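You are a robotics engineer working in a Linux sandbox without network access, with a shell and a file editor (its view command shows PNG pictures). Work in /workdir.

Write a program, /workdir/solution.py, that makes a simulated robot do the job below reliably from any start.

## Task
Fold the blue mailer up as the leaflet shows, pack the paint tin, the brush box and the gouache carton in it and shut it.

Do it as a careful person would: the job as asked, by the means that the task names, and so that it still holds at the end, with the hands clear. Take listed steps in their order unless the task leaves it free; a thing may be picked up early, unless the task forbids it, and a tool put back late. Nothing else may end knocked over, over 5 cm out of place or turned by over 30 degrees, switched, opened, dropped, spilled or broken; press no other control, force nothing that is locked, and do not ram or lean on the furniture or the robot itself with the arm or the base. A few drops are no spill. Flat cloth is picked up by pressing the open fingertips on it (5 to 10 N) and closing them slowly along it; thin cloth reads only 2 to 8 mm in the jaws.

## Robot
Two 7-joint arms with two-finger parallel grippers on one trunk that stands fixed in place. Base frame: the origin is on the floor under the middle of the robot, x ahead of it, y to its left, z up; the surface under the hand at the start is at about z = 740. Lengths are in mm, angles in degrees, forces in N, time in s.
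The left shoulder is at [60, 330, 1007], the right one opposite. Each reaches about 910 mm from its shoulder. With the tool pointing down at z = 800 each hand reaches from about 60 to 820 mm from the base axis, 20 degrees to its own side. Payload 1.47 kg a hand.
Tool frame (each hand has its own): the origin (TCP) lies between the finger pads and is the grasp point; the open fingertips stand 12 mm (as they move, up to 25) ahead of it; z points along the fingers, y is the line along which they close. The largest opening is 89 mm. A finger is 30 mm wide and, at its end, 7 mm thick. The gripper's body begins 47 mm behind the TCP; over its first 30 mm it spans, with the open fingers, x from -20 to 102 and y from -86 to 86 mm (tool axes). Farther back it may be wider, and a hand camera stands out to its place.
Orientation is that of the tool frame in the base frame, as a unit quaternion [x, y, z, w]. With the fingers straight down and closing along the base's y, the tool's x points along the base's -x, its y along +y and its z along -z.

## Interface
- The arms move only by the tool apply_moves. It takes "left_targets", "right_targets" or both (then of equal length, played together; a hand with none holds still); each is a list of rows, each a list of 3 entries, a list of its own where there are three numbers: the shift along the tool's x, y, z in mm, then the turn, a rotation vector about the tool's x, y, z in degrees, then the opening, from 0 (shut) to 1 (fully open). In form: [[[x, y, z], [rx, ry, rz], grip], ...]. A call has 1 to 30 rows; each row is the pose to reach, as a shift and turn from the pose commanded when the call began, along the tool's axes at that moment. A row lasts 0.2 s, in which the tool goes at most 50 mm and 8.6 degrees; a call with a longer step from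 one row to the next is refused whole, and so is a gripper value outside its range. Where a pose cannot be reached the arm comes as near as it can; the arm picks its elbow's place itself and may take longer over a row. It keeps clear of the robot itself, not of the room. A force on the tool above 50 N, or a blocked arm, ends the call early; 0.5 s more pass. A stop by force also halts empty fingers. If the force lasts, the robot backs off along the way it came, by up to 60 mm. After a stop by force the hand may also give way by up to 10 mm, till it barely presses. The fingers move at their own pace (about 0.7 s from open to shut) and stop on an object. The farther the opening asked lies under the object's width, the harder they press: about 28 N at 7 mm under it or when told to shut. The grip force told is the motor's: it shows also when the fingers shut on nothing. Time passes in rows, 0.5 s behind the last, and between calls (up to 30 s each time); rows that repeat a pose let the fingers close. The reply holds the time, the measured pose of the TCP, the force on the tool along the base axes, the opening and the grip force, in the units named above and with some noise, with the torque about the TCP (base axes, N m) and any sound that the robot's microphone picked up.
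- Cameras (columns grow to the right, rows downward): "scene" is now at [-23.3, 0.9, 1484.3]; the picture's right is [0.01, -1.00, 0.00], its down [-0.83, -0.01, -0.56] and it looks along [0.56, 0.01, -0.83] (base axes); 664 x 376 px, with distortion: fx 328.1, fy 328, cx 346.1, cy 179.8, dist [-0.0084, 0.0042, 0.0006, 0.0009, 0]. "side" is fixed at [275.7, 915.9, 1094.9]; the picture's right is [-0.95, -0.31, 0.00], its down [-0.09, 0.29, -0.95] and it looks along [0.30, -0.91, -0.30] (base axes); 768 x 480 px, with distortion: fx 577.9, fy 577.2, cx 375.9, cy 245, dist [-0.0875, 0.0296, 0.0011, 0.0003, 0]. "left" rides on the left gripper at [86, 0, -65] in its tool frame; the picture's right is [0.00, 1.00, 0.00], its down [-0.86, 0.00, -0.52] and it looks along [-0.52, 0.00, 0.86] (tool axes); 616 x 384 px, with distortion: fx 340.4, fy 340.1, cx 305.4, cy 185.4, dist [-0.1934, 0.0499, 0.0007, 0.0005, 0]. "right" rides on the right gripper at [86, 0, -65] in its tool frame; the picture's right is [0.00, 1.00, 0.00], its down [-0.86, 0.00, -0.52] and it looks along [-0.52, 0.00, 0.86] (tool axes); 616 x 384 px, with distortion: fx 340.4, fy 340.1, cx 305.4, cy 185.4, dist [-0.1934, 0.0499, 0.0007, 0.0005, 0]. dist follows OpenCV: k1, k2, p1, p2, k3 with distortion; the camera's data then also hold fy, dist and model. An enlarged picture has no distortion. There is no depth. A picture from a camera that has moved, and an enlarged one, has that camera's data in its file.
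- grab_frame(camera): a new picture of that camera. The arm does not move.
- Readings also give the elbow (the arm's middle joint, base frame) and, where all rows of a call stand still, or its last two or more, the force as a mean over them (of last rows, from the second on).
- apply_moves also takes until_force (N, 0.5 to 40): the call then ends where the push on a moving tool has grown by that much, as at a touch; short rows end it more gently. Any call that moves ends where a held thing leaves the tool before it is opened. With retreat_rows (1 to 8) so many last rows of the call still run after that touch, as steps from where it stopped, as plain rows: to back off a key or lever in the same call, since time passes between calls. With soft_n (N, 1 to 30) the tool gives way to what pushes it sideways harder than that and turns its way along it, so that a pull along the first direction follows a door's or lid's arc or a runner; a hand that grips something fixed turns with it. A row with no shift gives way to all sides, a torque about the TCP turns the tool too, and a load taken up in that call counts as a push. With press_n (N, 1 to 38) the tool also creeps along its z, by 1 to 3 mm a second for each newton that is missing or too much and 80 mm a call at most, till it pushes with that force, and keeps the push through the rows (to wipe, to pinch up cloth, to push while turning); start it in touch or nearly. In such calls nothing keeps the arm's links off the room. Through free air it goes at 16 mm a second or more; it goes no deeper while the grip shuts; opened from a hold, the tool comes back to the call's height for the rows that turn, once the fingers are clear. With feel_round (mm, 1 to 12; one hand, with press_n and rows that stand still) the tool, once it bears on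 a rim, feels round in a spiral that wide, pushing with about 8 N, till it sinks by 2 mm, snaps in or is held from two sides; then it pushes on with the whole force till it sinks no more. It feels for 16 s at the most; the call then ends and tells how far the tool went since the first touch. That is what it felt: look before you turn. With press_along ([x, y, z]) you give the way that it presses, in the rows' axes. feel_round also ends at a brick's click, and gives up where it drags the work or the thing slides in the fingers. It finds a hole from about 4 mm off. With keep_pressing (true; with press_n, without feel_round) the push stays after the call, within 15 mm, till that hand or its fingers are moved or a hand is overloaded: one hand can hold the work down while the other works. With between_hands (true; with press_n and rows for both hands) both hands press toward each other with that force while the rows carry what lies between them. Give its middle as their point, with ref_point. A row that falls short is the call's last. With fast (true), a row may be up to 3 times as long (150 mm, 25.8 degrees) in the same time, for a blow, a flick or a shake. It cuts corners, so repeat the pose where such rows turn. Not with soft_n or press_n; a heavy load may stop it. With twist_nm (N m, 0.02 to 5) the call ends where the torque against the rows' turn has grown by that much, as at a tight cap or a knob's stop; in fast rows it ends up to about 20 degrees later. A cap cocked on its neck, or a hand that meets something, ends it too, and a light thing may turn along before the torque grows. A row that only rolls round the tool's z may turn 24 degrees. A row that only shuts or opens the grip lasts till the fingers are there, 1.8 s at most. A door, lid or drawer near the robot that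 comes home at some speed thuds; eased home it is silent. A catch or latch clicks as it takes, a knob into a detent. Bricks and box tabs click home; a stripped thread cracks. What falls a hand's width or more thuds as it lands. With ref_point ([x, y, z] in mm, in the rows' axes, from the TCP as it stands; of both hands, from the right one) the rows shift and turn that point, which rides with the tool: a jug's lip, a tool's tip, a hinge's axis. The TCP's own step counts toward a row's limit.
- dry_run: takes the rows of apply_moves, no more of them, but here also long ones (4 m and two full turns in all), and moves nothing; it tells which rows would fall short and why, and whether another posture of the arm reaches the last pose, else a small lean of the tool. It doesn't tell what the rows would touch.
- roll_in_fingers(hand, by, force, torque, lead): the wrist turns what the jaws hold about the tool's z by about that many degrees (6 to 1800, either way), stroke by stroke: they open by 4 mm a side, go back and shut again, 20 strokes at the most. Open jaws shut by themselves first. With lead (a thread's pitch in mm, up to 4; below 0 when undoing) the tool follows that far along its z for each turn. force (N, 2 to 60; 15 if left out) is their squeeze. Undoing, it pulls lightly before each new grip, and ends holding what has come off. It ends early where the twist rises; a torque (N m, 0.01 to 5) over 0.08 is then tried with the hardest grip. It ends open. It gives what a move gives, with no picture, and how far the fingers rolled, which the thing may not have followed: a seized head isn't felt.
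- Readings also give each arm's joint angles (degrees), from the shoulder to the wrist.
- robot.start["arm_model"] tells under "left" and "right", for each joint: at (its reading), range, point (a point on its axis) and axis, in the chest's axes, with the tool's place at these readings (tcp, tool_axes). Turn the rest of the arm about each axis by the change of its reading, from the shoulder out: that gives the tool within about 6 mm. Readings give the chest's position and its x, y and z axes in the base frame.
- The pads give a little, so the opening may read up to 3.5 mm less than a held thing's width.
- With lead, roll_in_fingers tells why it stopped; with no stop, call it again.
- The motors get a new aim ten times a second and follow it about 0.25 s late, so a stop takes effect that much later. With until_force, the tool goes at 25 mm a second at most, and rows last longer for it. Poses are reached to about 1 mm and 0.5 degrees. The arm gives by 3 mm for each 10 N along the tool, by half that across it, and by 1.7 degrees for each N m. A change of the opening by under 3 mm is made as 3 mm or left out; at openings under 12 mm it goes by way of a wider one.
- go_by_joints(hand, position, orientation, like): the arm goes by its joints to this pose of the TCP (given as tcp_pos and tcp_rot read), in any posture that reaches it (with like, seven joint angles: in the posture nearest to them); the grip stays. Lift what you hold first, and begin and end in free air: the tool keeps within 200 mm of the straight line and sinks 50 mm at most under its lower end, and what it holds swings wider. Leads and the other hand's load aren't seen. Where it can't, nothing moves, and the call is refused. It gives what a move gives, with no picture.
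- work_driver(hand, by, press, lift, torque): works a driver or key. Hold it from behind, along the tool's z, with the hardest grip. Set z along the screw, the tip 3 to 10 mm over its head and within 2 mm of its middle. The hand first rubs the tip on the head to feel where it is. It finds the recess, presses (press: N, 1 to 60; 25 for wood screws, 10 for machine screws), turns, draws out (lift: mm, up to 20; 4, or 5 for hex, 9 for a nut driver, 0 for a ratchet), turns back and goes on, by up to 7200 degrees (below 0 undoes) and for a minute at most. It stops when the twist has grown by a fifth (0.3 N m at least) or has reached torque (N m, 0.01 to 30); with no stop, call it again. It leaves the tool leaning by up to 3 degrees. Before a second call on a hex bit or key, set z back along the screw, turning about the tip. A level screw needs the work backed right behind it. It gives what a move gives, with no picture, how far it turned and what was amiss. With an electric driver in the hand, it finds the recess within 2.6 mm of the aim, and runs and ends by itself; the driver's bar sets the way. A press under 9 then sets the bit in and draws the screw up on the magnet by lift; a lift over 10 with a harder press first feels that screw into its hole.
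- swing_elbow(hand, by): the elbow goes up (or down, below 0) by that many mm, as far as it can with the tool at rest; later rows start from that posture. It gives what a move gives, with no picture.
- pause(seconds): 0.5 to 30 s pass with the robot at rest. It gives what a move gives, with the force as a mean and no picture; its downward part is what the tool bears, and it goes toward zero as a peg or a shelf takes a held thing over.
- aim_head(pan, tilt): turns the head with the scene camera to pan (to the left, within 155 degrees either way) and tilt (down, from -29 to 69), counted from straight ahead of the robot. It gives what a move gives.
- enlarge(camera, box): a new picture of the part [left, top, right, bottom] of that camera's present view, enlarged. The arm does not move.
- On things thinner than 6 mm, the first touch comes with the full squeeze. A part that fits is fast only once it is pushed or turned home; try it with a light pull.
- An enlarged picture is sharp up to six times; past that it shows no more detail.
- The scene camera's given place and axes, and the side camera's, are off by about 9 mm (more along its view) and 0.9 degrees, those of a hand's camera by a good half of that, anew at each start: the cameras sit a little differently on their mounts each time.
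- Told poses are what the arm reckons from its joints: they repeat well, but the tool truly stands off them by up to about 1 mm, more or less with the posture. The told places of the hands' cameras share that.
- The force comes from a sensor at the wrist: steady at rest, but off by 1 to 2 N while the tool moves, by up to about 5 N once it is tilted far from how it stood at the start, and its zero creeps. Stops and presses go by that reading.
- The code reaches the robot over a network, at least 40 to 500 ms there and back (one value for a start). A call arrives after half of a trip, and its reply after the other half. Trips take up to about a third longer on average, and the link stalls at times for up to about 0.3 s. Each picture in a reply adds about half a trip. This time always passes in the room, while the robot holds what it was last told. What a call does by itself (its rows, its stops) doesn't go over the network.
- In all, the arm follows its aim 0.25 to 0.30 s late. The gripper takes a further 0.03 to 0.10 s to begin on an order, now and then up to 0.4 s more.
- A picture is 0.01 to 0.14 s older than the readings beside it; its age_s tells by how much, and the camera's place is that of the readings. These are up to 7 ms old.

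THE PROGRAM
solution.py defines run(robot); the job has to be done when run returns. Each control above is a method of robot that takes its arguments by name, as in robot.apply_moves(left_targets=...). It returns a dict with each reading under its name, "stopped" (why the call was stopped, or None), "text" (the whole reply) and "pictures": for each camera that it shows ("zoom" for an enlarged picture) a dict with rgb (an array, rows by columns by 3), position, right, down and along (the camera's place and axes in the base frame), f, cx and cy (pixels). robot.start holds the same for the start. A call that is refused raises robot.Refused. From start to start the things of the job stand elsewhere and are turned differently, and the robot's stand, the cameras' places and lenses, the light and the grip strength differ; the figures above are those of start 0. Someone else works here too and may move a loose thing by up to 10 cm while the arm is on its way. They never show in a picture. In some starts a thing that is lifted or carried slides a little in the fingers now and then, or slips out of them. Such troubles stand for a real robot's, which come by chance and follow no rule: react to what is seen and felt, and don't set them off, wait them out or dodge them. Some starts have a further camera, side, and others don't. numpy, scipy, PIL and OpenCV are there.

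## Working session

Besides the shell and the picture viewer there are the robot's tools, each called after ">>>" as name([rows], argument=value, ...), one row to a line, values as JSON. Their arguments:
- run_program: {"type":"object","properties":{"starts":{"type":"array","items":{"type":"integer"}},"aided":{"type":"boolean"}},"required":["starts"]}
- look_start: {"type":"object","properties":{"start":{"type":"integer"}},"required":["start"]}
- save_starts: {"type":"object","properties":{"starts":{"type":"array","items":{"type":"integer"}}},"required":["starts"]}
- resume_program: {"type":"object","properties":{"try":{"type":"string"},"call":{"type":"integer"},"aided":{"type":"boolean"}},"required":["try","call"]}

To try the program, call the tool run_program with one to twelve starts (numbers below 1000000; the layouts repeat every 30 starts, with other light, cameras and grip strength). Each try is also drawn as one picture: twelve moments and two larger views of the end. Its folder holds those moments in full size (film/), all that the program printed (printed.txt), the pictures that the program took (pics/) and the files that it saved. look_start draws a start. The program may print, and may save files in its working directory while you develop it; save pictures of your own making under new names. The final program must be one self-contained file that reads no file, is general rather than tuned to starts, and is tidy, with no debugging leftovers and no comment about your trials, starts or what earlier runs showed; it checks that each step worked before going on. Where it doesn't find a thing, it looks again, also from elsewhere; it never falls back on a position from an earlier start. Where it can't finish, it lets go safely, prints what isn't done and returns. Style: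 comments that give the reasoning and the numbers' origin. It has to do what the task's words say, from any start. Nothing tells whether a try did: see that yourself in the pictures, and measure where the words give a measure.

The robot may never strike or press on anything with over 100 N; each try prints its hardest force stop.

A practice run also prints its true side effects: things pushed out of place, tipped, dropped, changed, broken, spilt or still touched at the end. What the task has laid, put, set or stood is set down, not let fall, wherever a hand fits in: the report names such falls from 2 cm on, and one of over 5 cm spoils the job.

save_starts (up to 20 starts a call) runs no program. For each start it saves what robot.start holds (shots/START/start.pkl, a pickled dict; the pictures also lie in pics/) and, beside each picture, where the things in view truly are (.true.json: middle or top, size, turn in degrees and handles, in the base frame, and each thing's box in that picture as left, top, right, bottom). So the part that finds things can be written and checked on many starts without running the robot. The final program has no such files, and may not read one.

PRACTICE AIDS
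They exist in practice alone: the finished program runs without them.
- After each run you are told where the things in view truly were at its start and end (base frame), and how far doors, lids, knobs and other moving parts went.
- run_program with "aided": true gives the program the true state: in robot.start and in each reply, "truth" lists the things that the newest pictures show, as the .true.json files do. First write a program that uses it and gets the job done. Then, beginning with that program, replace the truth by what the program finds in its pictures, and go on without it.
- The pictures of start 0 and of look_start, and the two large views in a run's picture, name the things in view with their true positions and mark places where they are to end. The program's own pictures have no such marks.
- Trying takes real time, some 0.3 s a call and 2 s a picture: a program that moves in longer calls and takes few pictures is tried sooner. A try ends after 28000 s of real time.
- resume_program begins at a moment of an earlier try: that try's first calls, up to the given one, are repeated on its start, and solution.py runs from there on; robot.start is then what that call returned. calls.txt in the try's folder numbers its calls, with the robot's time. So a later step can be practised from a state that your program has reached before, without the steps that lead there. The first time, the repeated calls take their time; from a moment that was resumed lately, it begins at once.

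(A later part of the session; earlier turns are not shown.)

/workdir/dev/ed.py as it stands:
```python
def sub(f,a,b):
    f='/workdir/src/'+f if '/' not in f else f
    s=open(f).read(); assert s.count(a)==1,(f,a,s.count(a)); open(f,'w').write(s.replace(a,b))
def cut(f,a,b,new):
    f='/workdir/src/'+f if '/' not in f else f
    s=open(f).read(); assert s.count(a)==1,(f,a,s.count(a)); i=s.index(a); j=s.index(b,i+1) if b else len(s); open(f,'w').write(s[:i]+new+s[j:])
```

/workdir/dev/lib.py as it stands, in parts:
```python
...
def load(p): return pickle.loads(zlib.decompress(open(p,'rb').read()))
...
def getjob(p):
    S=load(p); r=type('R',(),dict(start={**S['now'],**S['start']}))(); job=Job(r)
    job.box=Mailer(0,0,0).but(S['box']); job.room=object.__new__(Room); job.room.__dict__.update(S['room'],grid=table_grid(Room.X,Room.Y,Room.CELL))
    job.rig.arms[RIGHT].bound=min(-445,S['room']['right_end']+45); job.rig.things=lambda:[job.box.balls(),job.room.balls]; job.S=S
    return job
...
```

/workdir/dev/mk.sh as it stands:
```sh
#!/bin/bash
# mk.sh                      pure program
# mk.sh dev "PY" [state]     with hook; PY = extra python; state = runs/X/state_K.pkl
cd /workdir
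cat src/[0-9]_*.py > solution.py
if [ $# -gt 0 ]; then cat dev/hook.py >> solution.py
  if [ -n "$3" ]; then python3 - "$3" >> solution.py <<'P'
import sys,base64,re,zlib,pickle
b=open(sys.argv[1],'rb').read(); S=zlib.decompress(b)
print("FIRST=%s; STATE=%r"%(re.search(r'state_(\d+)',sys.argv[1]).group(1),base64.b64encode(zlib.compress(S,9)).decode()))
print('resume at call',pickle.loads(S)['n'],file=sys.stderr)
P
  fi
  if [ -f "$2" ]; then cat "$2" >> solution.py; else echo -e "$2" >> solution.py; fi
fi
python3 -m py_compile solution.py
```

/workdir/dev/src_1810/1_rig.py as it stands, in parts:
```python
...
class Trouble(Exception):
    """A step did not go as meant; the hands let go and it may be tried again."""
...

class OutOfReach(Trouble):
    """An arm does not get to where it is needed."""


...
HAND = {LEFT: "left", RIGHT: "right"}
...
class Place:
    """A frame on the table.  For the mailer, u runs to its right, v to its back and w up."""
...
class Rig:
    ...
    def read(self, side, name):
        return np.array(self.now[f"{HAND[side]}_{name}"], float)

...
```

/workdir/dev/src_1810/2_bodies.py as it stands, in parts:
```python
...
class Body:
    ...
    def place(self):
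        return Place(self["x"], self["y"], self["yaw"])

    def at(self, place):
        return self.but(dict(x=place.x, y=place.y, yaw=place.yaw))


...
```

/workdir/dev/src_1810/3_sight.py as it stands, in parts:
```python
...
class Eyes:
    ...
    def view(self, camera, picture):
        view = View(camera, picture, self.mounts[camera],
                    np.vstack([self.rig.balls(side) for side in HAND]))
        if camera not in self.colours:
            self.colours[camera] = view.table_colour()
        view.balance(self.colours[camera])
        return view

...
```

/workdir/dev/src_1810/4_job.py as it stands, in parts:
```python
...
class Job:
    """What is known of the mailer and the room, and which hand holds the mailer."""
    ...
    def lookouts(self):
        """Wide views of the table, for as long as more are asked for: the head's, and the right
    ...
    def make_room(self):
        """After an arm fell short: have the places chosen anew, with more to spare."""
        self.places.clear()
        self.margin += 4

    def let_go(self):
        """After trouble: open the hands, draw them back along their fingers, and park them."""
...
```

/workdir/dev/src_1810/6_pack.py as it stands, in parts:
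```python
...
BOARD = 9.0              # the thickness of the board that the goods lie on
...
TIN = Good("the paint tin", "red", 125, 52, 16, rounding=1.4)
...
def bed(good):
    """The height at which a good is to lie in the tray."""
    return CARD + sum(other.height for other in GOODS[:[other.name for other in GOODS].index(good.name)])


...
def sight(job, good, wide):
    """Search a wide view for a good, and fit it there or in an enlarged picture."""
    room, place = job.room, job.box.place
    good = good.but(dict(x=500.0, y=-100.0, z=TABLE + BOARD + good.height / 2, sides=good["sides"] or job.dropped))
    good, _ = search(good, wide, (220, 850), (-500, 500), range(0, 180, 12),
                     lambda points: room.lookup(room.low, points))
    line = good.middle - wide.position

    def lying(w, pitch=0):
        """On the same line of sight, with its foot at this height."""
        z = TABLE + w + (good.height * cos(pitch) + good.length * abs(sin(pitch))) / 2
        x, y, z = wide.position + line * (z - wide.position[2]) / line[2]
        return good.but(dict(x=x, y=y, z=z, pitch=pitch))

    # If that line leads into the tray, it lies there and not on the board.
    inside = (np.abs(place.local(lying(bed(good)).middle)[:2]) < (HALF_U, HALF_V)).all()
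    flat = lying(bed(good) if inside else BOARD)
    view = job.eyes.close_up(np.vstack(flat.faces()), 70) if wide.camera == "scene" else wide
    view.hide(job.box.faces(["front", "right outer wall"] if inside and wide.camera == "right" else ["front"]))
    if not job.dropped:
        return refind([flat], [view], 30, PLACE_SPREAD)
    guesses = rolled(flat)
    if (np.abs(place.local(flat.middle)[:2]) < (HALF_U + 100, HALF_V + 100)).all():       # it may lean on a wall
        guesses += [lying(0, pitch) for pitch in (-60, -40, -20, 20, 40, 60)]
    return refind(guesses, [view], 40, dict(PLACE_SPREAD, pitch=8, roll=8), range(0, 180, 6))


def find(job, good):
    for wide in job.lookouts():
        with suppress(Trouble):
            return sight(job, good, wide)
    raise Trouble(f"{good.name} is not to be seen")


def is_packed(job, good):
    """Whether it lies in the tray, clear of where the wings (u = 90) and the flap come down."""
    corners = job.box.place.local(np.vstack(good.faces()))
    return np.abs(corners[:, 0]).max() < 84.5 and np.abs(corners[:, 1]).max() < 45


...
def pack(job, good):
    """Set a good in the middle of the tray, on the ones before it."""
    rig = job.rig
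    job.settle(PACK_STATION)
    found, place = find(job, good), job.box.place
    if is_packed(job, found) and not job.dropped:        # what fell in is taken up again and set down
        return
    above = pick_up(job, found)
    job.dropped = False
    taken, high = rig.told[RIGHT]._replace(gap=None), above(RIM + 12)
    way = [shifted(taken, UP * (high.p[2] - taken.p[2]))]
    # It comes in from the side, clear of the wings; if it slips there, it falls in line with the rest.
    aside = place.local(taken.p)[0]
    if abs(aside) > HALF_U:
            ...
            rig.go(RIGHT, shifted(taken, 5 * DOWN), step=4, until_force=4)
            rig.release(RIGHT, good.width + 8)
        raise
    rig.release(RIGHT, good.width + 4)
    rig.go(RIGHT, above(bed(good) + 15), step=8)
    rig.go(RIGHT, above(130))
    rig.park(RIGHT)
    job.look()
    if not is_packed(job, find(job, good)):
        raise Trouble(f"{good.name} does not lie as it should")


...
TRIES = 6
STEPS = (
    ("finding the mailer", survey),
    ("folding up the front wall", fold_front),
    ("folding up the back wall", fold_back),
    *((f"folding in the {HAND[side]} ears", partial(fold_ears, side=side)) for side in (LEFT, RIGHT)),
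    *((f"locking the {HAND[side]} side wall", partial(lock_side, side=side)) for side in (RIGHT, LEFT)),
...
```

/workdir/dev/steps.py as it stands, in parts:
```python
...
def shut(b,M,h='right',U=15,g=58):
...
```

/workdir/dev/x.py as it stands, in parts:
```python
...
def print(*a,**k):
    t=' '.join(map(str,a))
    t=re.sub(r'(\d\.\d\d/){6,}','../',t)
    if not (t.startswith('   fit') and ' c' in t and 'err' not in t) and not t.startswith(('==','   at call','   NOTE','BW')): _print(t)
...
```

```bash
cd /workdir; sed -n '/^class Rig/,$p' src/1_rig.py; cat dev/hook.py
```

```text
class Rig:
    """The robot's controls in terms of poses in the base frame."""

    def __init__(self, robot):
        self.robot = robot
        self.now = start = robot.start
        self.arms = {side: Arm(start["arm_model"][hand], np.array(start["chest position"]),
                               start["chest axes"]) for side, hand in HAND.items()}
        self.told = {side: self.measured(side) for side in HAND}
        self.holds = {}                        # side: the opening under which the thing is lost
        self.clicks = 0
        self.things = list                     # gives a set of balls for each thing to keep off

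    def call(self, control, **arguments):
        try:
            reply = getattr(self.robot, control)(**arguments)
        except self.robot.Refused as refusal:
            raise Refusal(f"{control} was refused: {refusal}") from None
        self.now = {**self.now, **reply}       # a reply with only a picture has no readings
        self.clicks += sum(line.count("click") for line in reply["text"].splitlines()
                           if line.startswith("heard"))
        return reply

    def read(self, side, name):
        return np.array(self.now[f"{HAND[side]}_{name}"], float)

    def wrench(self, side):
        return np.array([self.read(side, "force"), self.read(side, "moment")])

    def opening(self, side):
        return float(self.read(side, "opening"))

    def measured(self, side):
        R = Rotation.from_quat(self.read(side, "tcp_rot")).as_matrix()
        return Pose(self.read(side, "tcp_pos"), R, min(self.opening(side), FULL))

    def spot(self, side, spot=(0, 0, TIP)):
        pose = self.measured(side)
        return pose.p + pose.R @ spot

    def balls(self, side):
        return self.arms[side].balls(self.read(side, "joint angles"), self.opening(side))

    def move(self, ways, step=40, turn=8, **options):
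        """Play a way (a list of poses) for one hand or both; the n-th poses are reached together.

        step and turn are the mm and degrees per row.  Returns whether until_force ended it.
        """
        rows = {side: [self.told[side]] for side in ways}
        for i in range(max(map(len, ways.values()))):
            goals = {}
            for side, way in ways.items():
                goal = way[i] if i < len(way) else STAY
                goals[side] = Pose(*(old if new is None else new
                                     for old, new in zip(rows[side][-1], goal)))
            count = max(steps_between(rows[side][-1], goals[side], step, turn) for side in ways)
            for side in ways:
                rows[side] += between(rows[side][-1], goals[side], count)
        for begin in range(1, len(rows[side]), 30):
            stop = self.play({side: rows[side][begin:begin + 30] for side in ways}, options)
            if "as much as was asked" in stop:
                return True
            if "left the tool" in stop:
                # A panel that springs off the fingers is reported like this too.  Nothing that
                # was held is lost (play has seen to that), so go on from the same row.
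                row = begin + int(re.search(r"row (\d+)", stop).group(1)) - 1
                return self.move({side: rows[side][row:] or [STAY] for side in ways},
                                 step, turn, **options)
            if stop:
                raise Trouble(stop)
        return False

    def play(self, batch, options):
        """One call of apply_moves; returns why it stopped, or an empty text."""
        targets = {}
        for side, poses in batch.items():
            p, R, _ = self.told[side]
            targets[HAND[side] + "_targets"] = [
                [(R.T @ (pose.p - p)).tolist(), turn_of(R.T @ pose.R).tolist(), pose.gap / FULL]
                for pose in poses]
        reply = self.call("apply_moves", **targets, **options)
        stop = reply["stopped"] or ""
        short = "hand out of reach" in reply["text"]
        for side, poses in batch.items():
            self.told[side] = poses[-1]
            if stop or short:
                self.told[side] = self.measured(side)._replace(gap=poses[-1].gap)
        if short:
            raise OutOfReach("a pose was out of reach")
        for side, least in list(self.holds.items()):
            if self.opening(side) < least:
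                del self.holds[side]
                raise Trouble(f"the {HAND[side]} hand lost what it held")
        return stop

    def go(self, side, *way, **options):
        return self.move({side: way}, **options)

    def grip(self, side, what, width, gap=0):
        """Close on a thing of that width; a row of its own lasts till the fingers press."""
        self.go(side, jaws(gap))
        least = width - min(1.6 + width / 10, 3.5)                 # the pads give a little
        if not least < self.opening(side) < width + 3:
            raise Trouble(f"the {HAND[side]} hand did not get {what} "
                          f"(it reads {self.opening(side):.1f} mm)")
        self.holds[side] = least

    def release(self, side, gap):
        self.holds.pop(side, None)
        self.go(side, jaws(gap))

    def touch(self, side, pose, force=2):
        """Feel toward a pose that lies beyond a surface."""
        if not self.go(side, pose, step=1.5, until_force=force):
            raise Trouble(f"the {HAND[side]} hand felt nothing where it should")

    def exert(self, forces):
        """Shift hands that point down and touch something, till their sensors read these forces.

        An arm gives by 0.3 mm a newton along the fingers, and by about 1 mm across them.  When
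        stretched it gives more, and 35 mm off its aim it counts as blocked: so it gets 27 at most.
        """
        for _ in range(6):
            ways = {}
            for side, force in forces.items():
                missing, told = force - self.read(side, "force"), self.told[side]
                at = self.measured(side).p
                lead = told.p - at - np.clip(missing * (0.6, 0.6, 0.3), -6, 6)
                aim = at + lead * min(1, 27 / np.linalg.norm(lead))
                if np.linalg.norm(missing) > 3 and np.linalg.norm(aim - told.p) > 0.7:
                    ways[side] = [told._replace(p=aim), STAY, STAY]
            if not ways:
                return
            self.move(ways, step=3)

    def pause(self, seconds):
        self.call("pause", seconds=seconds)

    def plan(self, side, way, other=None):
        return self.arms[side].plan(way, self.balls(-side) if other is None else other)

    def fly(self, side, *way, other=None):
        """Go by joints to the first pose of a way, in the posture that suits all of the way."""
        plan = self.plan(side, way, other)
        if plan.score < -15:
            raise OutOfReach(f"the {HAND[side]} arm cannot reach there")
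        if not any(self.travel(side, plan.postures[0], way[0]) for _ in range(3)):
            raise OutOfReach(f"the {HAND[side]} arm found no way")

    def travel(self, side, goal, end):
        """Try the routes from here to a posture, and return whether the arm got there."""
        for route in self.routes(side, goal, end):
            for leg, (q, pose) in enumerate(route):
                try:
                    reply = self.call("go_by_joints", hand=HAND[side], position=pose.p.tolist(), like=q.tolist(),
                                      orientation=Rotation.from_matrix(pose.R).as_quat().tolist())
                except Refusal:
                    if leg:                      # the other routes do not begin here
                        return False
                    break
                reached = self.measured(side) if reply["stopped"] else pose
                self.told[side] = reached._replace(gap=self.told[side].gap)
                if reply["stopped"]:
                    raise Trouble(reply["stopped"])
            else:
                return True
        return False

    def routes(self, side, goal, pose):
        """The clearest ways by joints to a posture, the short ones first.

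        Joints move in step, so the hand swings wide; where that would brush something, the way
        leads over a higher pose above its start or end, or over the parking place, or the joints
        that roll and those that bend take turns.
        """
        arm, gap = self.arms[side], self.opening(side)
        here = self.read(side, "joint angles")
        obstacles = [balls for balls in self.things() + [self.balls(-side)] if len(balls)]

        def room(q):
            balls = arm.balls(q, gap)
            over_table = (balls[:, 2] - balls[:, 3]).min() - TABLE - 25      # goods are 25 high
            return [over_table, 20 + 3 * arm.wall_room(balls)] + [clearance(balls, thing) for thing in obstacles]

        def above(q, low):
            high = shifted(low, UP * max(TABLE + 300 - low.p[2], 0))
            postures = arm.follow(q, [low, high])
            if postures is None or arm.rate(postures) < -10 or high.p[2] < low.p[2] + 30:
                return []
            return [(postures[-1], high)]

        def halfway(moved):
            q = np.where(moved, goal, here)
            return [(q, Pose(*arm.forward(q)[:2], None))]

        rise, fall = above(here, self.measured(side)), above(goal, pose)
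        rolls = np.arange(7) % 2 == 0
        park = [(arm.plan([PARK[side]]).postures[0], PARK[side])]
        wanted = np.minimum(np.minimum(room(here), room(goal)), 20) - 3
        rated = []
        for via in ([], rise, fall, rise + fall, halfway(rolls), halfway(~rolls), park, rise + park + fall):
            route = via + [(goal, pose)]
            corners = [here] + [q for q, _ in route]
            spare = min((room(q) - wanted).min() for a, b in zip(corners, corners[1:])
                        for q in np.linspace(a, b, int(np.abs(b - a).max() / 6) + 3))
            rated.append((min(spare, 0), route))
        rated.sort(key=first, reverse=True)
        return [route for spare, route in rated if spare > rated[0][0] - 8]

    def parked(self, side):
        return np.linalg.norm(self.told[side].p - PARK[side].p) < 5

    def park(self, side):
        if not self.parked(side):
            self.fly(side, PARK[side])

    def park_both(self):
        with suppress(OutOfReach):               # the other arm may have to go first
            self.park(LEFT)
        self.park(RIGHT)
        self.park(LEFT)

    def ease_off(self, side, by):
        """Shift a hand by so much, or by as much of it as keeps its arm off the wall."""
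        arm, here = self.arms[side], self.told[side]
        least = min(arm.wall_room(self.balls(side)), -10)       # the bound has 45 mm to spare
        for share in (1, 0.6, 0.3):
            goal = shifted(here, share * by)
            postures = arm.follow(self.read(side, "joint angles"), [here, goal])
            if postures is not None and arm.wall_room(arm.balls(postures[-1], here.gap)) >= least:
                self.go(side, goal, step=20)
                return


# ---- dev hook
import pickle as _pk, base64 as _b64, zlib as _zl
np.set_printoptions(precision=1, suppress=True, linewidth=200)
import builtins as _bi
def print(*a,**k):
    t=' '.join(map(str,a)); open('log.txt','a').write(t+'\n')
    if VERB or not t.startswith(('   fit','==','   NOTE')) and 'left the tool' not in t or 'hardest' in t or 'thud' in t or 'leant' in t: _bi.print(t)
TRUTH={}; STATE=None; FIRST=0; LAST=99; VERB=1; MOM=0; LOOKS=[]
TN={'front':'front wall','back':'back wall','flap':'tuck flap','left wing':'left lid wing','right wing':'right lid wing'}
ab=lambda n:''.join(w[0] for w in n.split()).upper() if ' ' in n else n
class Proxy:
    def __init__(s,r): s._r=r; s.start=dict(r.start); s.Refused=r.Refused; s.n=0; s.t=0; s.hp=''; s.note(r.start)
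    def note(s,o):
        s.t=o.get('time_s',s.t)
        for t in o.get('truth',[]): TRUTH[t['name'].replace('blue mailer ','')]=dict(t,at=s.n)
    def __getattr__(s,n):
        f=getattr(s._r,n)
        def g(**k):
            try: o=f(**k)
            except s.Refused as e: print('   REFUSED',s.n,n,str(e)[:150]); raise
            s.n+=1; s.note(o)
            if o.get('stopped') and 'as much as' not in o['stopped']: print('   STOP',s.n,o['stopped'][:130])
            for l in o['text'].splitlines():
                if l.startswith('heard') or 'out of reach' in l or 'leant' in l or ('hardest press' in l and l!=s.hp): print('   NOTE',s.n,l[:200])
                if 'hardest press' in l: s.hp=l
            if 'left_force' in o:
                wr=JOB.rig.arms[RIGHT].wall_room(JOB.rig.arms[RIGHT].balls(np.array(o['right_joint angles']),o['right_opening']))
                if wr<-6 and s.n>1: print(f'   WALL {s.n} {wr:.0f}')
            if 'left_force' in o and JOB.box:
                P=JOB.box.place; ff=lambda x:','.join(f'{a:.0f}' for a in x); m=TRUTH.get('blue mailer'); line=f"{s.n} {n[:5]} {s.t:.0f}s"
                for h in ('left','right'):
                    tip=P.local(o[h+'_tcp_pos']+Rotation.from_quat(o[h+'_tcp_rot']).apply([0,0,24]))
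                    if np.linalg.norm(tip)<330: line+=f" |{h[0]} {ff(tip)} F{ff(P.R.T@o[h+'_force'])} g{o[h+'_opening']:.0f}"+(f" M{ff(100*P.R.T@o[h+'_moment'])} G{o[h+'_grip_force']:.0f}" if MOM else '')
                line+=' | '+' '.join(sorted(f"{ab(n)}={t['now']:.0f}" for n,t in TRUTH.items() if 'now' in t and abs(t['now'])>1.5 and t['at']==s.n))
                if m and m['at']==s.n: line+=f" @{ff(P.local(m['centre']))} {m['yaw']-P.yaw:.0f}"+(f" t{m['tilt']}" if m['tilt'] else '')
                open('trace.txt','a').write(line+'\n')
            return o
        return g
def save(name,obj): open(name,'wb').write(_zl.compress(_pk.dumps(obj),1))
def pack_view(v):
    return dict(camera=v.camera,png=cv2.imencode('.png',v.raw.astype(np.uint8))[1].tobytes(),told=v.told,focal=v.focal,centre=v.centre,lens=v.lens,open=cv2.imencode('.png',(v.open*255).astype(np.uint8))[1].tobytes())
GN={'red':'paint tin','green':'brush box','white':'gouache carton','paper':'gouache carton'}
def versus(b,names):
    if isinstance(b,Good):
        t=TRUTH.get(GN[b.colour]); return 'no truth' if not t else f"{b.colour} err {vec(*(b.middle-t['centre']),wrap(b['yaw']-t['yaw'],180))}"+('' if t['at']>=JOB.rig.robot.n-1 else ' old')
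    m=TRUTH.get('blue mailer'); o=f"({b['x']:.0f},{b['y']:.0f},{b['yaw']:.0f})"
    if m: o+=f" e({b['x']-m['centre'][0]:.0f},{b['y']-m['centre'][1]:.0f},{b['yaw']-m['yaw']:.0f})"+(f"t{m['tilt']}" if m['tilt'] else '')+('' if m['at']>=JOB.rig.robot.n-1 else 'old')
    for n in names:
        if n in b.CUT and (names[n]!=4 or abs(b[n]-TRUTH.get(TN.get(n,n),{'now':b[n]})['now'])>6 and TRUTH[TN.get(n,n)]['at']>=JOB.rig.robot.n-1): t=TRUTH.get(TN.get(n,n)); o+=f" {ab(n)}={b[n]:.0f}"+(f"/{t['now']:.0f}"+('' if t['at']>=JOB.rig.robot.n-1 else '?') if t else '')
    return o
_fit=fit; LASTFIT=[]
def fit(body,views,spread,*a,**k):
    f=_fit(body,views,spread,*a,**k)
    if not isinstance(body,Good): print(f'   fit {JOB.rig.robot.n} s{f.support:.2f} c{cover(f.body,views[0])/100:.0f}',versus(f.body,spread))
    if not a or a[0]!=FAR or len(views)>1 or cover(f.body,views[0])>cover(LASTFIT[0].body,views[0]): keep(body,views,spread,f)
    LASTFIT[:]=[f]; return f
def keep(body,views,spread,f):
    save(f'look_{JOB.rig.robot.n:03d}.pkl',dict(views=[pack_view(v) for v in views],mounts=dict(JOB.eyes.mounts),colours=JOB.eyes.colours,kind=body.colour,prior=body.values,expected=JOB.box.values if JOB.box else None,found=f.body.values,spread=spread,truth=TRUTH,n=JOB.rig.robot.n))
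_refind=refind
def refind(guesses,views,reach,spread,*a):
    global fit
    L=[]; outer=fit
    def fit(*a,**k): L.append(_fit(*a,**k)); return L[-1]
    try: return _refind(guesses,views,reach,spread,*a)
    finally:
        fit=outer; f=max(L[:-1],key=lambda f:f.support); keep(guesses[0],views,spread,f); t=TRUTH.get(GN[f.body.colour],{})
        print(f'   fit {JOB.rig.robot.n}',views[-1].camera,'/'.join(f'{x.support:.2f}' for x in L),versus(f.body,spread),f"p{f.body['pitch']:.0f} r{f.body['roll']:.0f} /{t.get('tilt')}")
def angles(): return ' '.join(sorted(f"{ab(n)}={t['now']:.0f}" for n,t in TRUTH.items() if 'now' in t and abs(t['now'])>1.5))
P3=lambda p:(p.x,p.y,p.yaw)
def dump(job):
    h=job.eyes.head; r=job.room.__dict__
    return dict(n=job.rig.robot.n,start={k:job.rig.robot.start[k] for k in ('arm_model','chest position','chest axes')},now={k:v for k,v in job.rig.now.items() if k.startswith(('left_','right_'))},
      box=job.box.values,room={k:(v.astype(np.int16) if k in('inside','free') else v) for k,v in r.items() if k!='grid'},mounts=job.eyes.mounts,colours=job.eyes.colours,
      head=dict(camera='scene',raw=np.zeros(h.raw.shape,np.uint8),told=h.told,focal=h.focal,centre=h.centre,lens=h.lens),told={k:tuple(v) for k,v in job.rig.told.items()},holds=job.rig.holds,
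      held=job.held and (job.held.side,P3(job.held.place),job.held.facing),places={P3(k):P3(v) for k,v in job.places.items()},
      rest={k:v for k,v in job.__dict__.items() if k not in('rig','eyes','box','room','held','places')},truth=TRUTH)
def restore(r,S):
    r.start={**S['now'],**S['start'],**r.start}; r.n=S['n']; job=Job(r); TRUTH.update({**S['truth'],**TRUTH})
    job.box=Mailer(0,0,0).but(S['box']); job.room=object.__new__(Room); job.room.__dict__.update(S['room'],grid=table_grid(Room.X,Room.Y,Room.CELL))
    job.rig.arms[RIGHT].bound=min(-445,S['room'].get('right_end',Room.Y[0]+5*np.percentile(np.argmax(S['room']['inside'][65:130]>0,axis=1),75))+45)
    job.eyes.mounts=S['mounts']; job.eyes.colours=S['colours']; job.eyes.head=object.__new__(View); job.eyes.head.__dict__.update(S['head'])
    job.rig.told={k:Pose(*v) for k,v in S['told'].items()}; job.rig.holds=S['holds']; job.__dict__.update({k:v for k,v in S['rest'].items() if k!='front_at_rest'}); job.locked=S['rest'].get('locked',{s for s in HAND if job.box[HAND[s]+' outer wall']>80}); job.rig.things=lambda:[job.box.balls(),job.room.balls]
    W={P3(s.wish):s.wish for s in (BACK_STATION,PACK_STATION,*SIDE_STATIONS.values())}; job.places={W[k]:Place(*v) for k,v in S['places'].items() if k in W}
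    if S['held']: side,p,f=S['held']; job.held=Hold(side,next((q for q in job.places.values() if P3(q)==p),Place(*p)),f)
    return job
_run=run; _Job=Job
def run(robot):
    global JOB,Job,STEPS
    r=Proxy(robot); JOB=restore(r,_pk.loads(_zl.decompress(_b64.b64decode(STATE)))) if STATE else Job(r); Job=lambda robot:JOB
    def wrapped(k,name,step):
        def f(job):
            try: step(job)
            except Trouble: print('   at call',r.n,angles()); raise
            except Exception: import traceback; print(traceback.format_exc()[-900:]); raise
            if job.room: save(f'state_{k+1}.pkl',dump(job))
            print(f'== {k} {name[-24:]} n={r.n} t={r.t:.0f}',angles() if VERB>1 else '')
        return f
    STEPS=[(name,wrapped(k,name,step)) for k,(name,step) in enumerate(STEPS)][FIRST:LAST]
    _run(r); print(angles())
```

```bash
cd /workdir; export OMP_NUM_THREADS=1; python3 - <<'P'
exec(open('dev/ed.py').read())
sub('1_rig.py','''class OutOfReach(Trouble):''','''class Slip(Trouble):
    """What a hand held has slipped out of its fingers."""


class OutOfReach(Trouble):''')
sub('1_rig.py','raise Trouble(f"the {HAND[side]} hand lost what it held")','raise Slip(f"the {HAND[side]} hand lost what it held")')
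sub('6_pack.py','''    flat = lying(bed(good) if inside else BOARD)
''','''    if inside and abs(line @ place.R[:, 0]) > 0.7 * abs(line[2]):         # over 35 degrees from aside
        raise Trouble(f"a side wall hides the end of {good.name}")
    flat = lying(bed(good) if inside else BOARD)
''')
cut('6_pack.py','def find(job, good):','def is_packed','''def sightings(job, good):
    """The good as one lookout after the other shows it, for as long as more are asked for."""
    for wide in job.lookouts():
        with suppress(Trouble):
            yield sight(job, good, wide)


''')
sub('6_pack.py','''    found, place = find(job, good), job.box.place
''','''    found, place = next(sightings(job, good), None), job.box.place
    if found is None:
        raise Trouble(f"{good.name} is not to be seen")
''')
sub('6_pack.py','''    if not is_packed(job, find(job, good)):
''','''    if not any(is_packed(job, seen) for seen in sightings(job, good)):
''')
cut('6_pack.py','def run(robot):','','''def attempt(job, name, step):
    """Do a step, and try again after trouble.  Returns whether it is done."""
    job.failures = slips = 0
    while job.failures + slips / 2 < TRIES:          # a slip is chance, and says nothing against the step
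        try:
            step(job)
            return True
        except (Trouble, ValueError, IndexError, cv2.error) as trouble:      # or a fit broke down
            print(f"Trouble in {name}: {trouble}.")
            job.let_go()
            if isinstance(trouble, OutOfReach):
                job.make_room()
            if isinstance(trouble, Slip):
                slips += 1
            else:
                job.failures += 1
    return False


def run(robot):
    job = Job(robot)
    for number, (name, step) in enumerate(STEPS):
        if not attempt(job, name, step):
            print("Not done: " + ", ".join(name for name, _ in STEPS[number:]) + ".")
            return
    print("The mailer is folded, packed and shut.")
''')
P
awk 'length>119' src/*.py; grep -n "find(" src/*.py; grep -n "class Good" -A12 src/2_bodies.py; ls -d runs/*/state_9.pkl | tail -12; cat > dev/r166.py <<'P'
exec(open('/workdir/dev/lib.py').read())
job=getjob(sorted(glob.glob('runs/*/state_9.pkl'))[-1]); S=job.S
job.box=job.box.at(Place(461,140,-94))
def pic(n,c):
    d=json.load(open(f'runs/113_start166/pics/{n:03d}_{c}.json')); d['rgb']=np.array(Image.open(f'runs/113_start166/pics/{n:03d}_{c}.png').convert('RGB')); return d
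job.eyes.colours={}; job.eyes.view('right',pic(244,'right'))
for n in (291,311,333,361,388):
    v=job.eyes.view('right',pic(n,'right'))
    try: g=sight(job,TIN,v); print(n,g.middle,g['yaw'],is_packed(job,g))
    except Trouble as t: print(n,t)
P
python3 dev/r166.py; git diff --stat 2>/dev/null | tail -1; mv src src_new; cp -r dev/src_1810 src; echo old; python3 dev/r166.py; rm -rf src; mv src_new src
```

```text
src/6_pack.py:65:def refind(guesses, views, reach, spread, turns=range(-15, 16, 3)):
src/6_pack.py:108:        return refind([flat], [view], 30, PLACE_SPREAD)
src/6_pack.py:112:    return refind(guesses, [view], 40, dict(PLACE_SPREAD, pitch=8, roll=8), range(0, 180, 6))
src/6_pack.py:156:        good = refind(rolled(good) if job.dropped else [good], views, reach, spread)
121:class Good(Body):
122-    """A flat block.  z is the height of its middle, and sides tells whether more than its top
123-    shows its colour.  Rounded edges make it look smaller all round."""
124-
125-    def __init__(self, name, colour, length, width, height, rounding=0.3):
126-        super().__init__(x=0.0, y=0.0, z=TABLE + height / 2, yaw=0.0, pitch=0.0, roll=0.0, sides=colour != "white")
127-        self.name, self.top_colour = name, colour
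128-        self.length, self.width, self.height = length, width, height
129-        self.shape = []
130-        half = vec(length, width, height) / 2 - rounding
131-        for axis in (2, 0, 1):
132-            i, j = (axis + 1) % 3, (axis + 2) % 3
133-            flat = ring([(-half[i], -half[j]), (half[i], -half[j]), (half[i], half[j]), (-half[i], half[j])], 5)
runs/106_start100/state_9.pkl
runs/106_start101/state_9.pkl
runs/106_start102/state_9.pkl
runs/106_start104/state_9.pkl
runs/106_start92/state_9.pkl
runs/106_start93/state_9.pkl
runs/106_start94/state_9.pkl
runs/106_start95/state_9.pkl
runs/106_start96/state_9.pkl
runs/106_start97/state_9.pkl
runs/106_start98/state_9.pkl
runs/106_start99/state_9.pkl
291 [ 392.3 -221.9  757. ] 8.19132020673615 False
311 [ 391.7 -221.2  757. ] 8.25339697093438 False
333 a side wall hides the end of the paint tin
361 a side wall hides the end of the paint tin
388 a side wall hides the end of the paint tin
old
291 [ 392.3 -221.9  757. ] 8.19132020673615 False
311 [ 391.7 -221.2  757. ] 8.25339697093438 False
333 the paint tin is not where it seemed to be
361 the paint tin is not where it seemed to be
388 the paint tin is not where it seemed to be
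```

```bash
cd /workdir; export OMP_NUM_THREADS=1; cat > dev/x166.py <<'P'
LAST=12; VERB=1; TRIES=4
def _worn(step):
    def f(job):
        job.failures=max(job.failures,2); step(job)
    return f
STEPS=[(n,_worn(s)) for n,s in STEPS]
P
dev/mk.sh dev dev/x166.py runs/106_start96/state_9.pkl
```

```text
resume at call 220
```

>>> resume_program(try="106_start96", call=220, aided=true)

```text
start 96: the program ran to its end; ended at 699 s after 96 calls; force stops 0; side effects: none; picture: runs/114_start96/film.png
truly, at the start (base frame, mm): blue mailer middle [481.0, 225.0, 741.0], turned -81.0 degrees; paint tin middle [537.0, -127.0, 757.0], turned -58.0 degrees; blue mailer inside top [485.0, 226.0, 743.0], turned -81.0 degrees; brush box middle [471.0, -168.0, 757.0], turned -58.0 degrees; gouache carton middle [414.0, -204.0, 757.0], turned -58.0 degrees; goods board middle [477.0, -164.0, 744.0], turned -58.0 degrees; blue mailer front wall middle [386.0, 210.0, 741.0], turned to 0.0 degrees (shut 90.0, open 0.0); blue mailer right inner wall middle [513.0, 14.0, 741.0], turned to 0.0 degrees (shut 90.0, open 0.0); blue mailer right front ear middle [407.0, 85.0, 741.0], turned to -0.0 degrees (shut 90.0, open 0.0); blue mailer right outer wall middle [502.0, 89.0, 741.0], turned to 0.0 degrees (shut 90.0, open 0.0); blue mailer right wall top middle [508.0, 51.0, 741.0], turned to 0.0 degrees (shut 90.0, open 0.0); blue mailer back wall middle [576.0, 240.0, 741.0], turned to -0.0 degrees (shut 90.0, open 0.0); blue mailer left front ear middle [368.0, 337.0, 741.0], turned to -0.0 degrees (shut 90.0, open 0.0); blue mailer right back ear middle [594.0, 113.0, 741.0], turned to 0.0 degrees (shut 90.0, open 0.0); blue mailer left outer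 wall middle [460.0, 361.0, 741.0], turned to 0.0 degrees (shut 90.0, open 0.0); blue mailer left wall top middle [454.0, 399.0, 741.0], turned to 0.0 degrees (shut 90.0, open 0.0)
truly, at the end (base frame, mm): blue mailer middle [458.0, 137.0, 741.0], turned -93.0 degrees; paint tin middle [460.0, 137.0, 751.0], turned -92.0 degrees; blue mailer inside top [462.0, 137.0, 743.0], turned -93.0 degrees; brush box middle [461.0, 139.0, 767.0], turned -93.0 degrees; gouache carton middle [461.0, 138.0, 783.0], turned -92.0 degrees; blue mailer left wall top middle [463.0, 237.0, 810.0], turned to 90.8 degrees (shut 90.0, open 0.0); goods board middle [477.0, -164.0, 744.0], turned -58.0 degrees; blue mailer left lid wing middle [577.0, 249.0, 843.0], turned to -1.3 degrees (shut 90.0, open 0.0); blue mailer left front ear middle [429.0, 238.0, 775.0], turned to 89.5 degrees (shut 90.0, open 0.0); blue mailer left outer wall middle [463.0, 240.0, 776.0], turned to 89.6 degrees (shut 90.0, open 0.0); blue mailer left inner wall middle [463.0, 233.0, 776.0], turned to 88.6 degrees (shut 90.0, open 0.0); blue mailer left back ear middle [497.0, 235.0, 775.0], turned to 89.5 degrees (shut 90.0, open 0.0); blue mailer right lid wing middle [566.0, 14.0, 843.0], turned to 0.1 degrees (shut 90.0, open 0.0); blue mailer right wall top middle [454.0, 37.0, 811.0], turned to 87.4 degrees (shut 90.0, open 0.0); blue mailer front wall middle [397.0, 140.0, 776.0], turned to 89.8 degrees (shut 90.0, open 0.0); blue mailer right outer wall middle [454.0, 33.0, 776.0], turned to 89.6 degrees (shut 90.0, open 0.0)
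truly, parts that move: blue mailer front wall turns from 90 (shut) to 0 (open) degrees: 0 at the start, 0 to 105.9 on the way, 89.8 at the end; blue mailer right inner wall turns from 90 (shut) to 0 (open) degrees: 0 at the start, 0 to 110.4 on the way, 92 at the end; blue mailer right front ear turns from 90 (shut) to 0 (open) degrees: -0 at the start, -0 to 138.4 on the way, 89.5 at the end; blue mailer right outer wall turns from 90 (shut) to 0 (open) degrees: 0 at the start, 0 to 90.3 on the way, 89.6 at the end; blue mailer right wall top turns from 90 (shut) to 0 (open) degrees: 0 at the start, 0 to 88.6 on the way, 87.4 at the end; blue mailer back wall turns from 90 (shut) to 0 (open) degrees: -0 at the start, -0 to 91.6 on the way, 89 at the end; blue mailer left front ear turns from 90 (shut) to 0 (open) degrees: -0 at the start, -0.1 to 135.6 on the way, 89.5 at the end; blue mailer right back ear turns from 90 (shut) to 0 (open) degrees: 0 at the start, -35.3 to 141.2 on the way, 89.5 at the end
   fit 221 s0.92 c711 (458,137,-93) e(2,-0,0)
   fit 221 s0.91 c711 (458,137,-93) e(2,-0,0)
   fit 225 right 0.90/0.91/0.64/0.64/0.92 red err [-0.2 -0.7  0.  -0. ] p0 r0 /0
   fit 229 right 0.84/0.84/1.00/1.00/1.00 red err [-1.   0.  -0.   0.1] p0 r0 /0
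   fit 231 right 1.00/1.00/0.97/0.96/1.00 red err [-0.6 -0.9 -1.4  0.1] p0 r0 /0
   fit 236 s0.92 c239 (458,137,-93) e(2,-0,0)
   fit 236 s0.92 c239 (458,137,-93) e(2,-0,0)
   fit 242 s0.93 c585 (460,137,-92) e(2,-0,1)
   fit 242 s0.93 c585 (460,137,-92) e(2,-0,1)
   fit 250 right 0.94/0.94/0.74/0.91/0.94 red err [ 0.9  0.5  0.  -0.1] p0 r0 /0
== 9 packing the paint tin n=250 t=564 
   fit 251 s0.93 c586 (460,137,-92) e(2,-0,1)
   fit 251 s0.93 c586 (460,137,-92) e(2,-0,1)
   fit 255 right 0.73/0.73/0.50/0.35/0.73 green err [-0.1 -0.8  0.  -0.1] p0 r0 /0
   fit 259 right 1.00/1.00/1.00/1.00/1.00 green err [ 0.  -2.4 -3.6  0.1] p0 r0 /0
   fit 261 right 1.00/1.00/1.00/1.00/1.00 green err [ 0.1 -2.3 -3.6  0.1] p0 r0 /0
   fit 266 s0.92 c136 (460,137,-92) e(2,-0,1)
   fit 266 s0.92 c136 (460,137,-92) e(2,-0,1)
   fit 272 s0.94 c555 (460,137,-93) e(2,-0,0)
   fit 272 s0.94 c555 (460,137,-93) e(2,-0,0)
   fit 280 right 0.29/0.19/0.20/0.21/0.30 green err [-1.3 -1.2  0.  -0.9] p0 r0 /0
   fit 286 scene 0.40/0.36/1.00/1.00/1.00 green err [ 0.4 -0.4  0.   0.5] p0 r0 /0
== 10 packing the brush box n=286 t=638 
   fit 287 s0.94 c555 (460,137,-92) e(2,-0,1)
   fit 287 s0.93 c555 (460,137,-92) e(2,-0,1)
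   fit 291 right 0.53/0.51/1.00/1.00/1.00 white err [ 0.8 -0.7  0.5  0.1] p0 r0 /0
   fit 295 right 1.00/1.00/1.00/1.00/1.00 paper err [ 0.1 -1.3 -2.   0.1] p0 r0 /0
   fit 297 right 1.00/1.00/1.00/1.00/1.00 paper err [ 0.2 -1.6 -2.8  0.2] p0 r0 /0
   fit 302 s0.93 c159 (460,137,-92) e(2,-0,1)
   fit 302 s0.93 c159 (460,137,-92) e(2,-0,1)
   fit 308 s0.93 c541 (460,137,-93) e(2,-0,0)
   fit 308 s0.93 c541 (460,137,-93) e(2,-0,0)
   fit 316 right 0.76/0.75/1.00/0.79/1.00 white err [ 0.2 -0.7  0.5 -0.1] p0 r0 /0
== 11 cking the gouache carton n=316 t=699 
The mailer is folded, packed and shut.
BW=89 FW=90 LBE=90 LFE=90 LIW=89 LOW=90 LWT=91 RBE=90 RFE=90 RIW=92 ROW=90 RWT=87 lid=-56
```

```bash
cd /workdir; dev/mk.sh; cp solution.py dev/pure_1955.py; rm -rf dev/src_1955; cp -r src dev/src_1955; md5sum solution.py; diff dev/pure_1810.py solution.py; awk 'length>119' solution.py; python3 -m pyflakes solution.py 2>&1 | head -5
```

```text
83c5e94c3113db3a6c4de3bb8964fbcb  solution.py
33a34,37
> class Slip(Trouble):
>     """What a hand held has slipped out of its fingers."""
> 
> 
368c372
<                 raise Trouble(f"the {HAND[side]} hand lost what it held")
---
>                 raise Slip(f"the {HAND[side]} hand lost what it held")
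1877a1882,1883
>     if inside and abs(line @ place.R[:, 0]) > 0.7 * abs(line[2]):         # over 35 degrees from aside
>         raise Trouble(f"a side wall hides the end of {good.name}")
1889c1895,1896
< def find(job, good):
---
> def sightings(job, good):
>     """The good as one lookout after the other shows it, for as long as more are asked for."""
1892,1893c1899
<             return sight(job, good, wide)
<     raise Trouble(f"{good.name} is not to be seen")
---
>             yield sight(job, good, wide)
1987c1993,1995
<     found, place = find(job, good), job.box.place
---
>     found, place = next(sightings(job, good), None), job.box.place
>     if found is None:
>         raise Trouble(f"{good.name} is not to be seen")
2017c2025
<     if not is_packed(job, find(job, good)):
---
>     if not any(is_packed(job, seen) for seen in sightings(job, good)):
2235a2244,2262
> def attempt(job, name, step):
>     """Do a step, and try again after trouble.  Returns whether it is done."""
>     job.failures = slips = 0
>     while job.failures + slips / 2 < TRIES:          # a slip is chance, and says nothing against the step
>         try:
>             step(job)
>             return True
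>         except (Trouble, ValueError, IndexError, cv2.error) as trouble:      # or a fit broke down
>             print(f"Trouble in {name}: {trouble}.")
>             job.let_go()
>             if isinstance(trouble, OutOfReach):
>                 job.make_room()
>             if isinstance(trouble, Slip):
>                 slips += 1
>             else:
>                 job.failures += 1
>     return False
> 
> 
2239,2249c2266
<         for failures in range(TRIES):
<             job.failures = failures
<             try:
<                 step(job)
<                 break
<             except (Trouble, ValueError, IndexError, cv2.error) as trouble:      # or a fit broke down
<                 print(f"Trouble in {name}: {trouble}.")
<                 job.let_go()
<                 if isinstance(trouble, OutOfReach):
<                     job.make_room()
<         else:
---
>         if not attempt(job, name, step):
python3.13: No module named pyflakes
```

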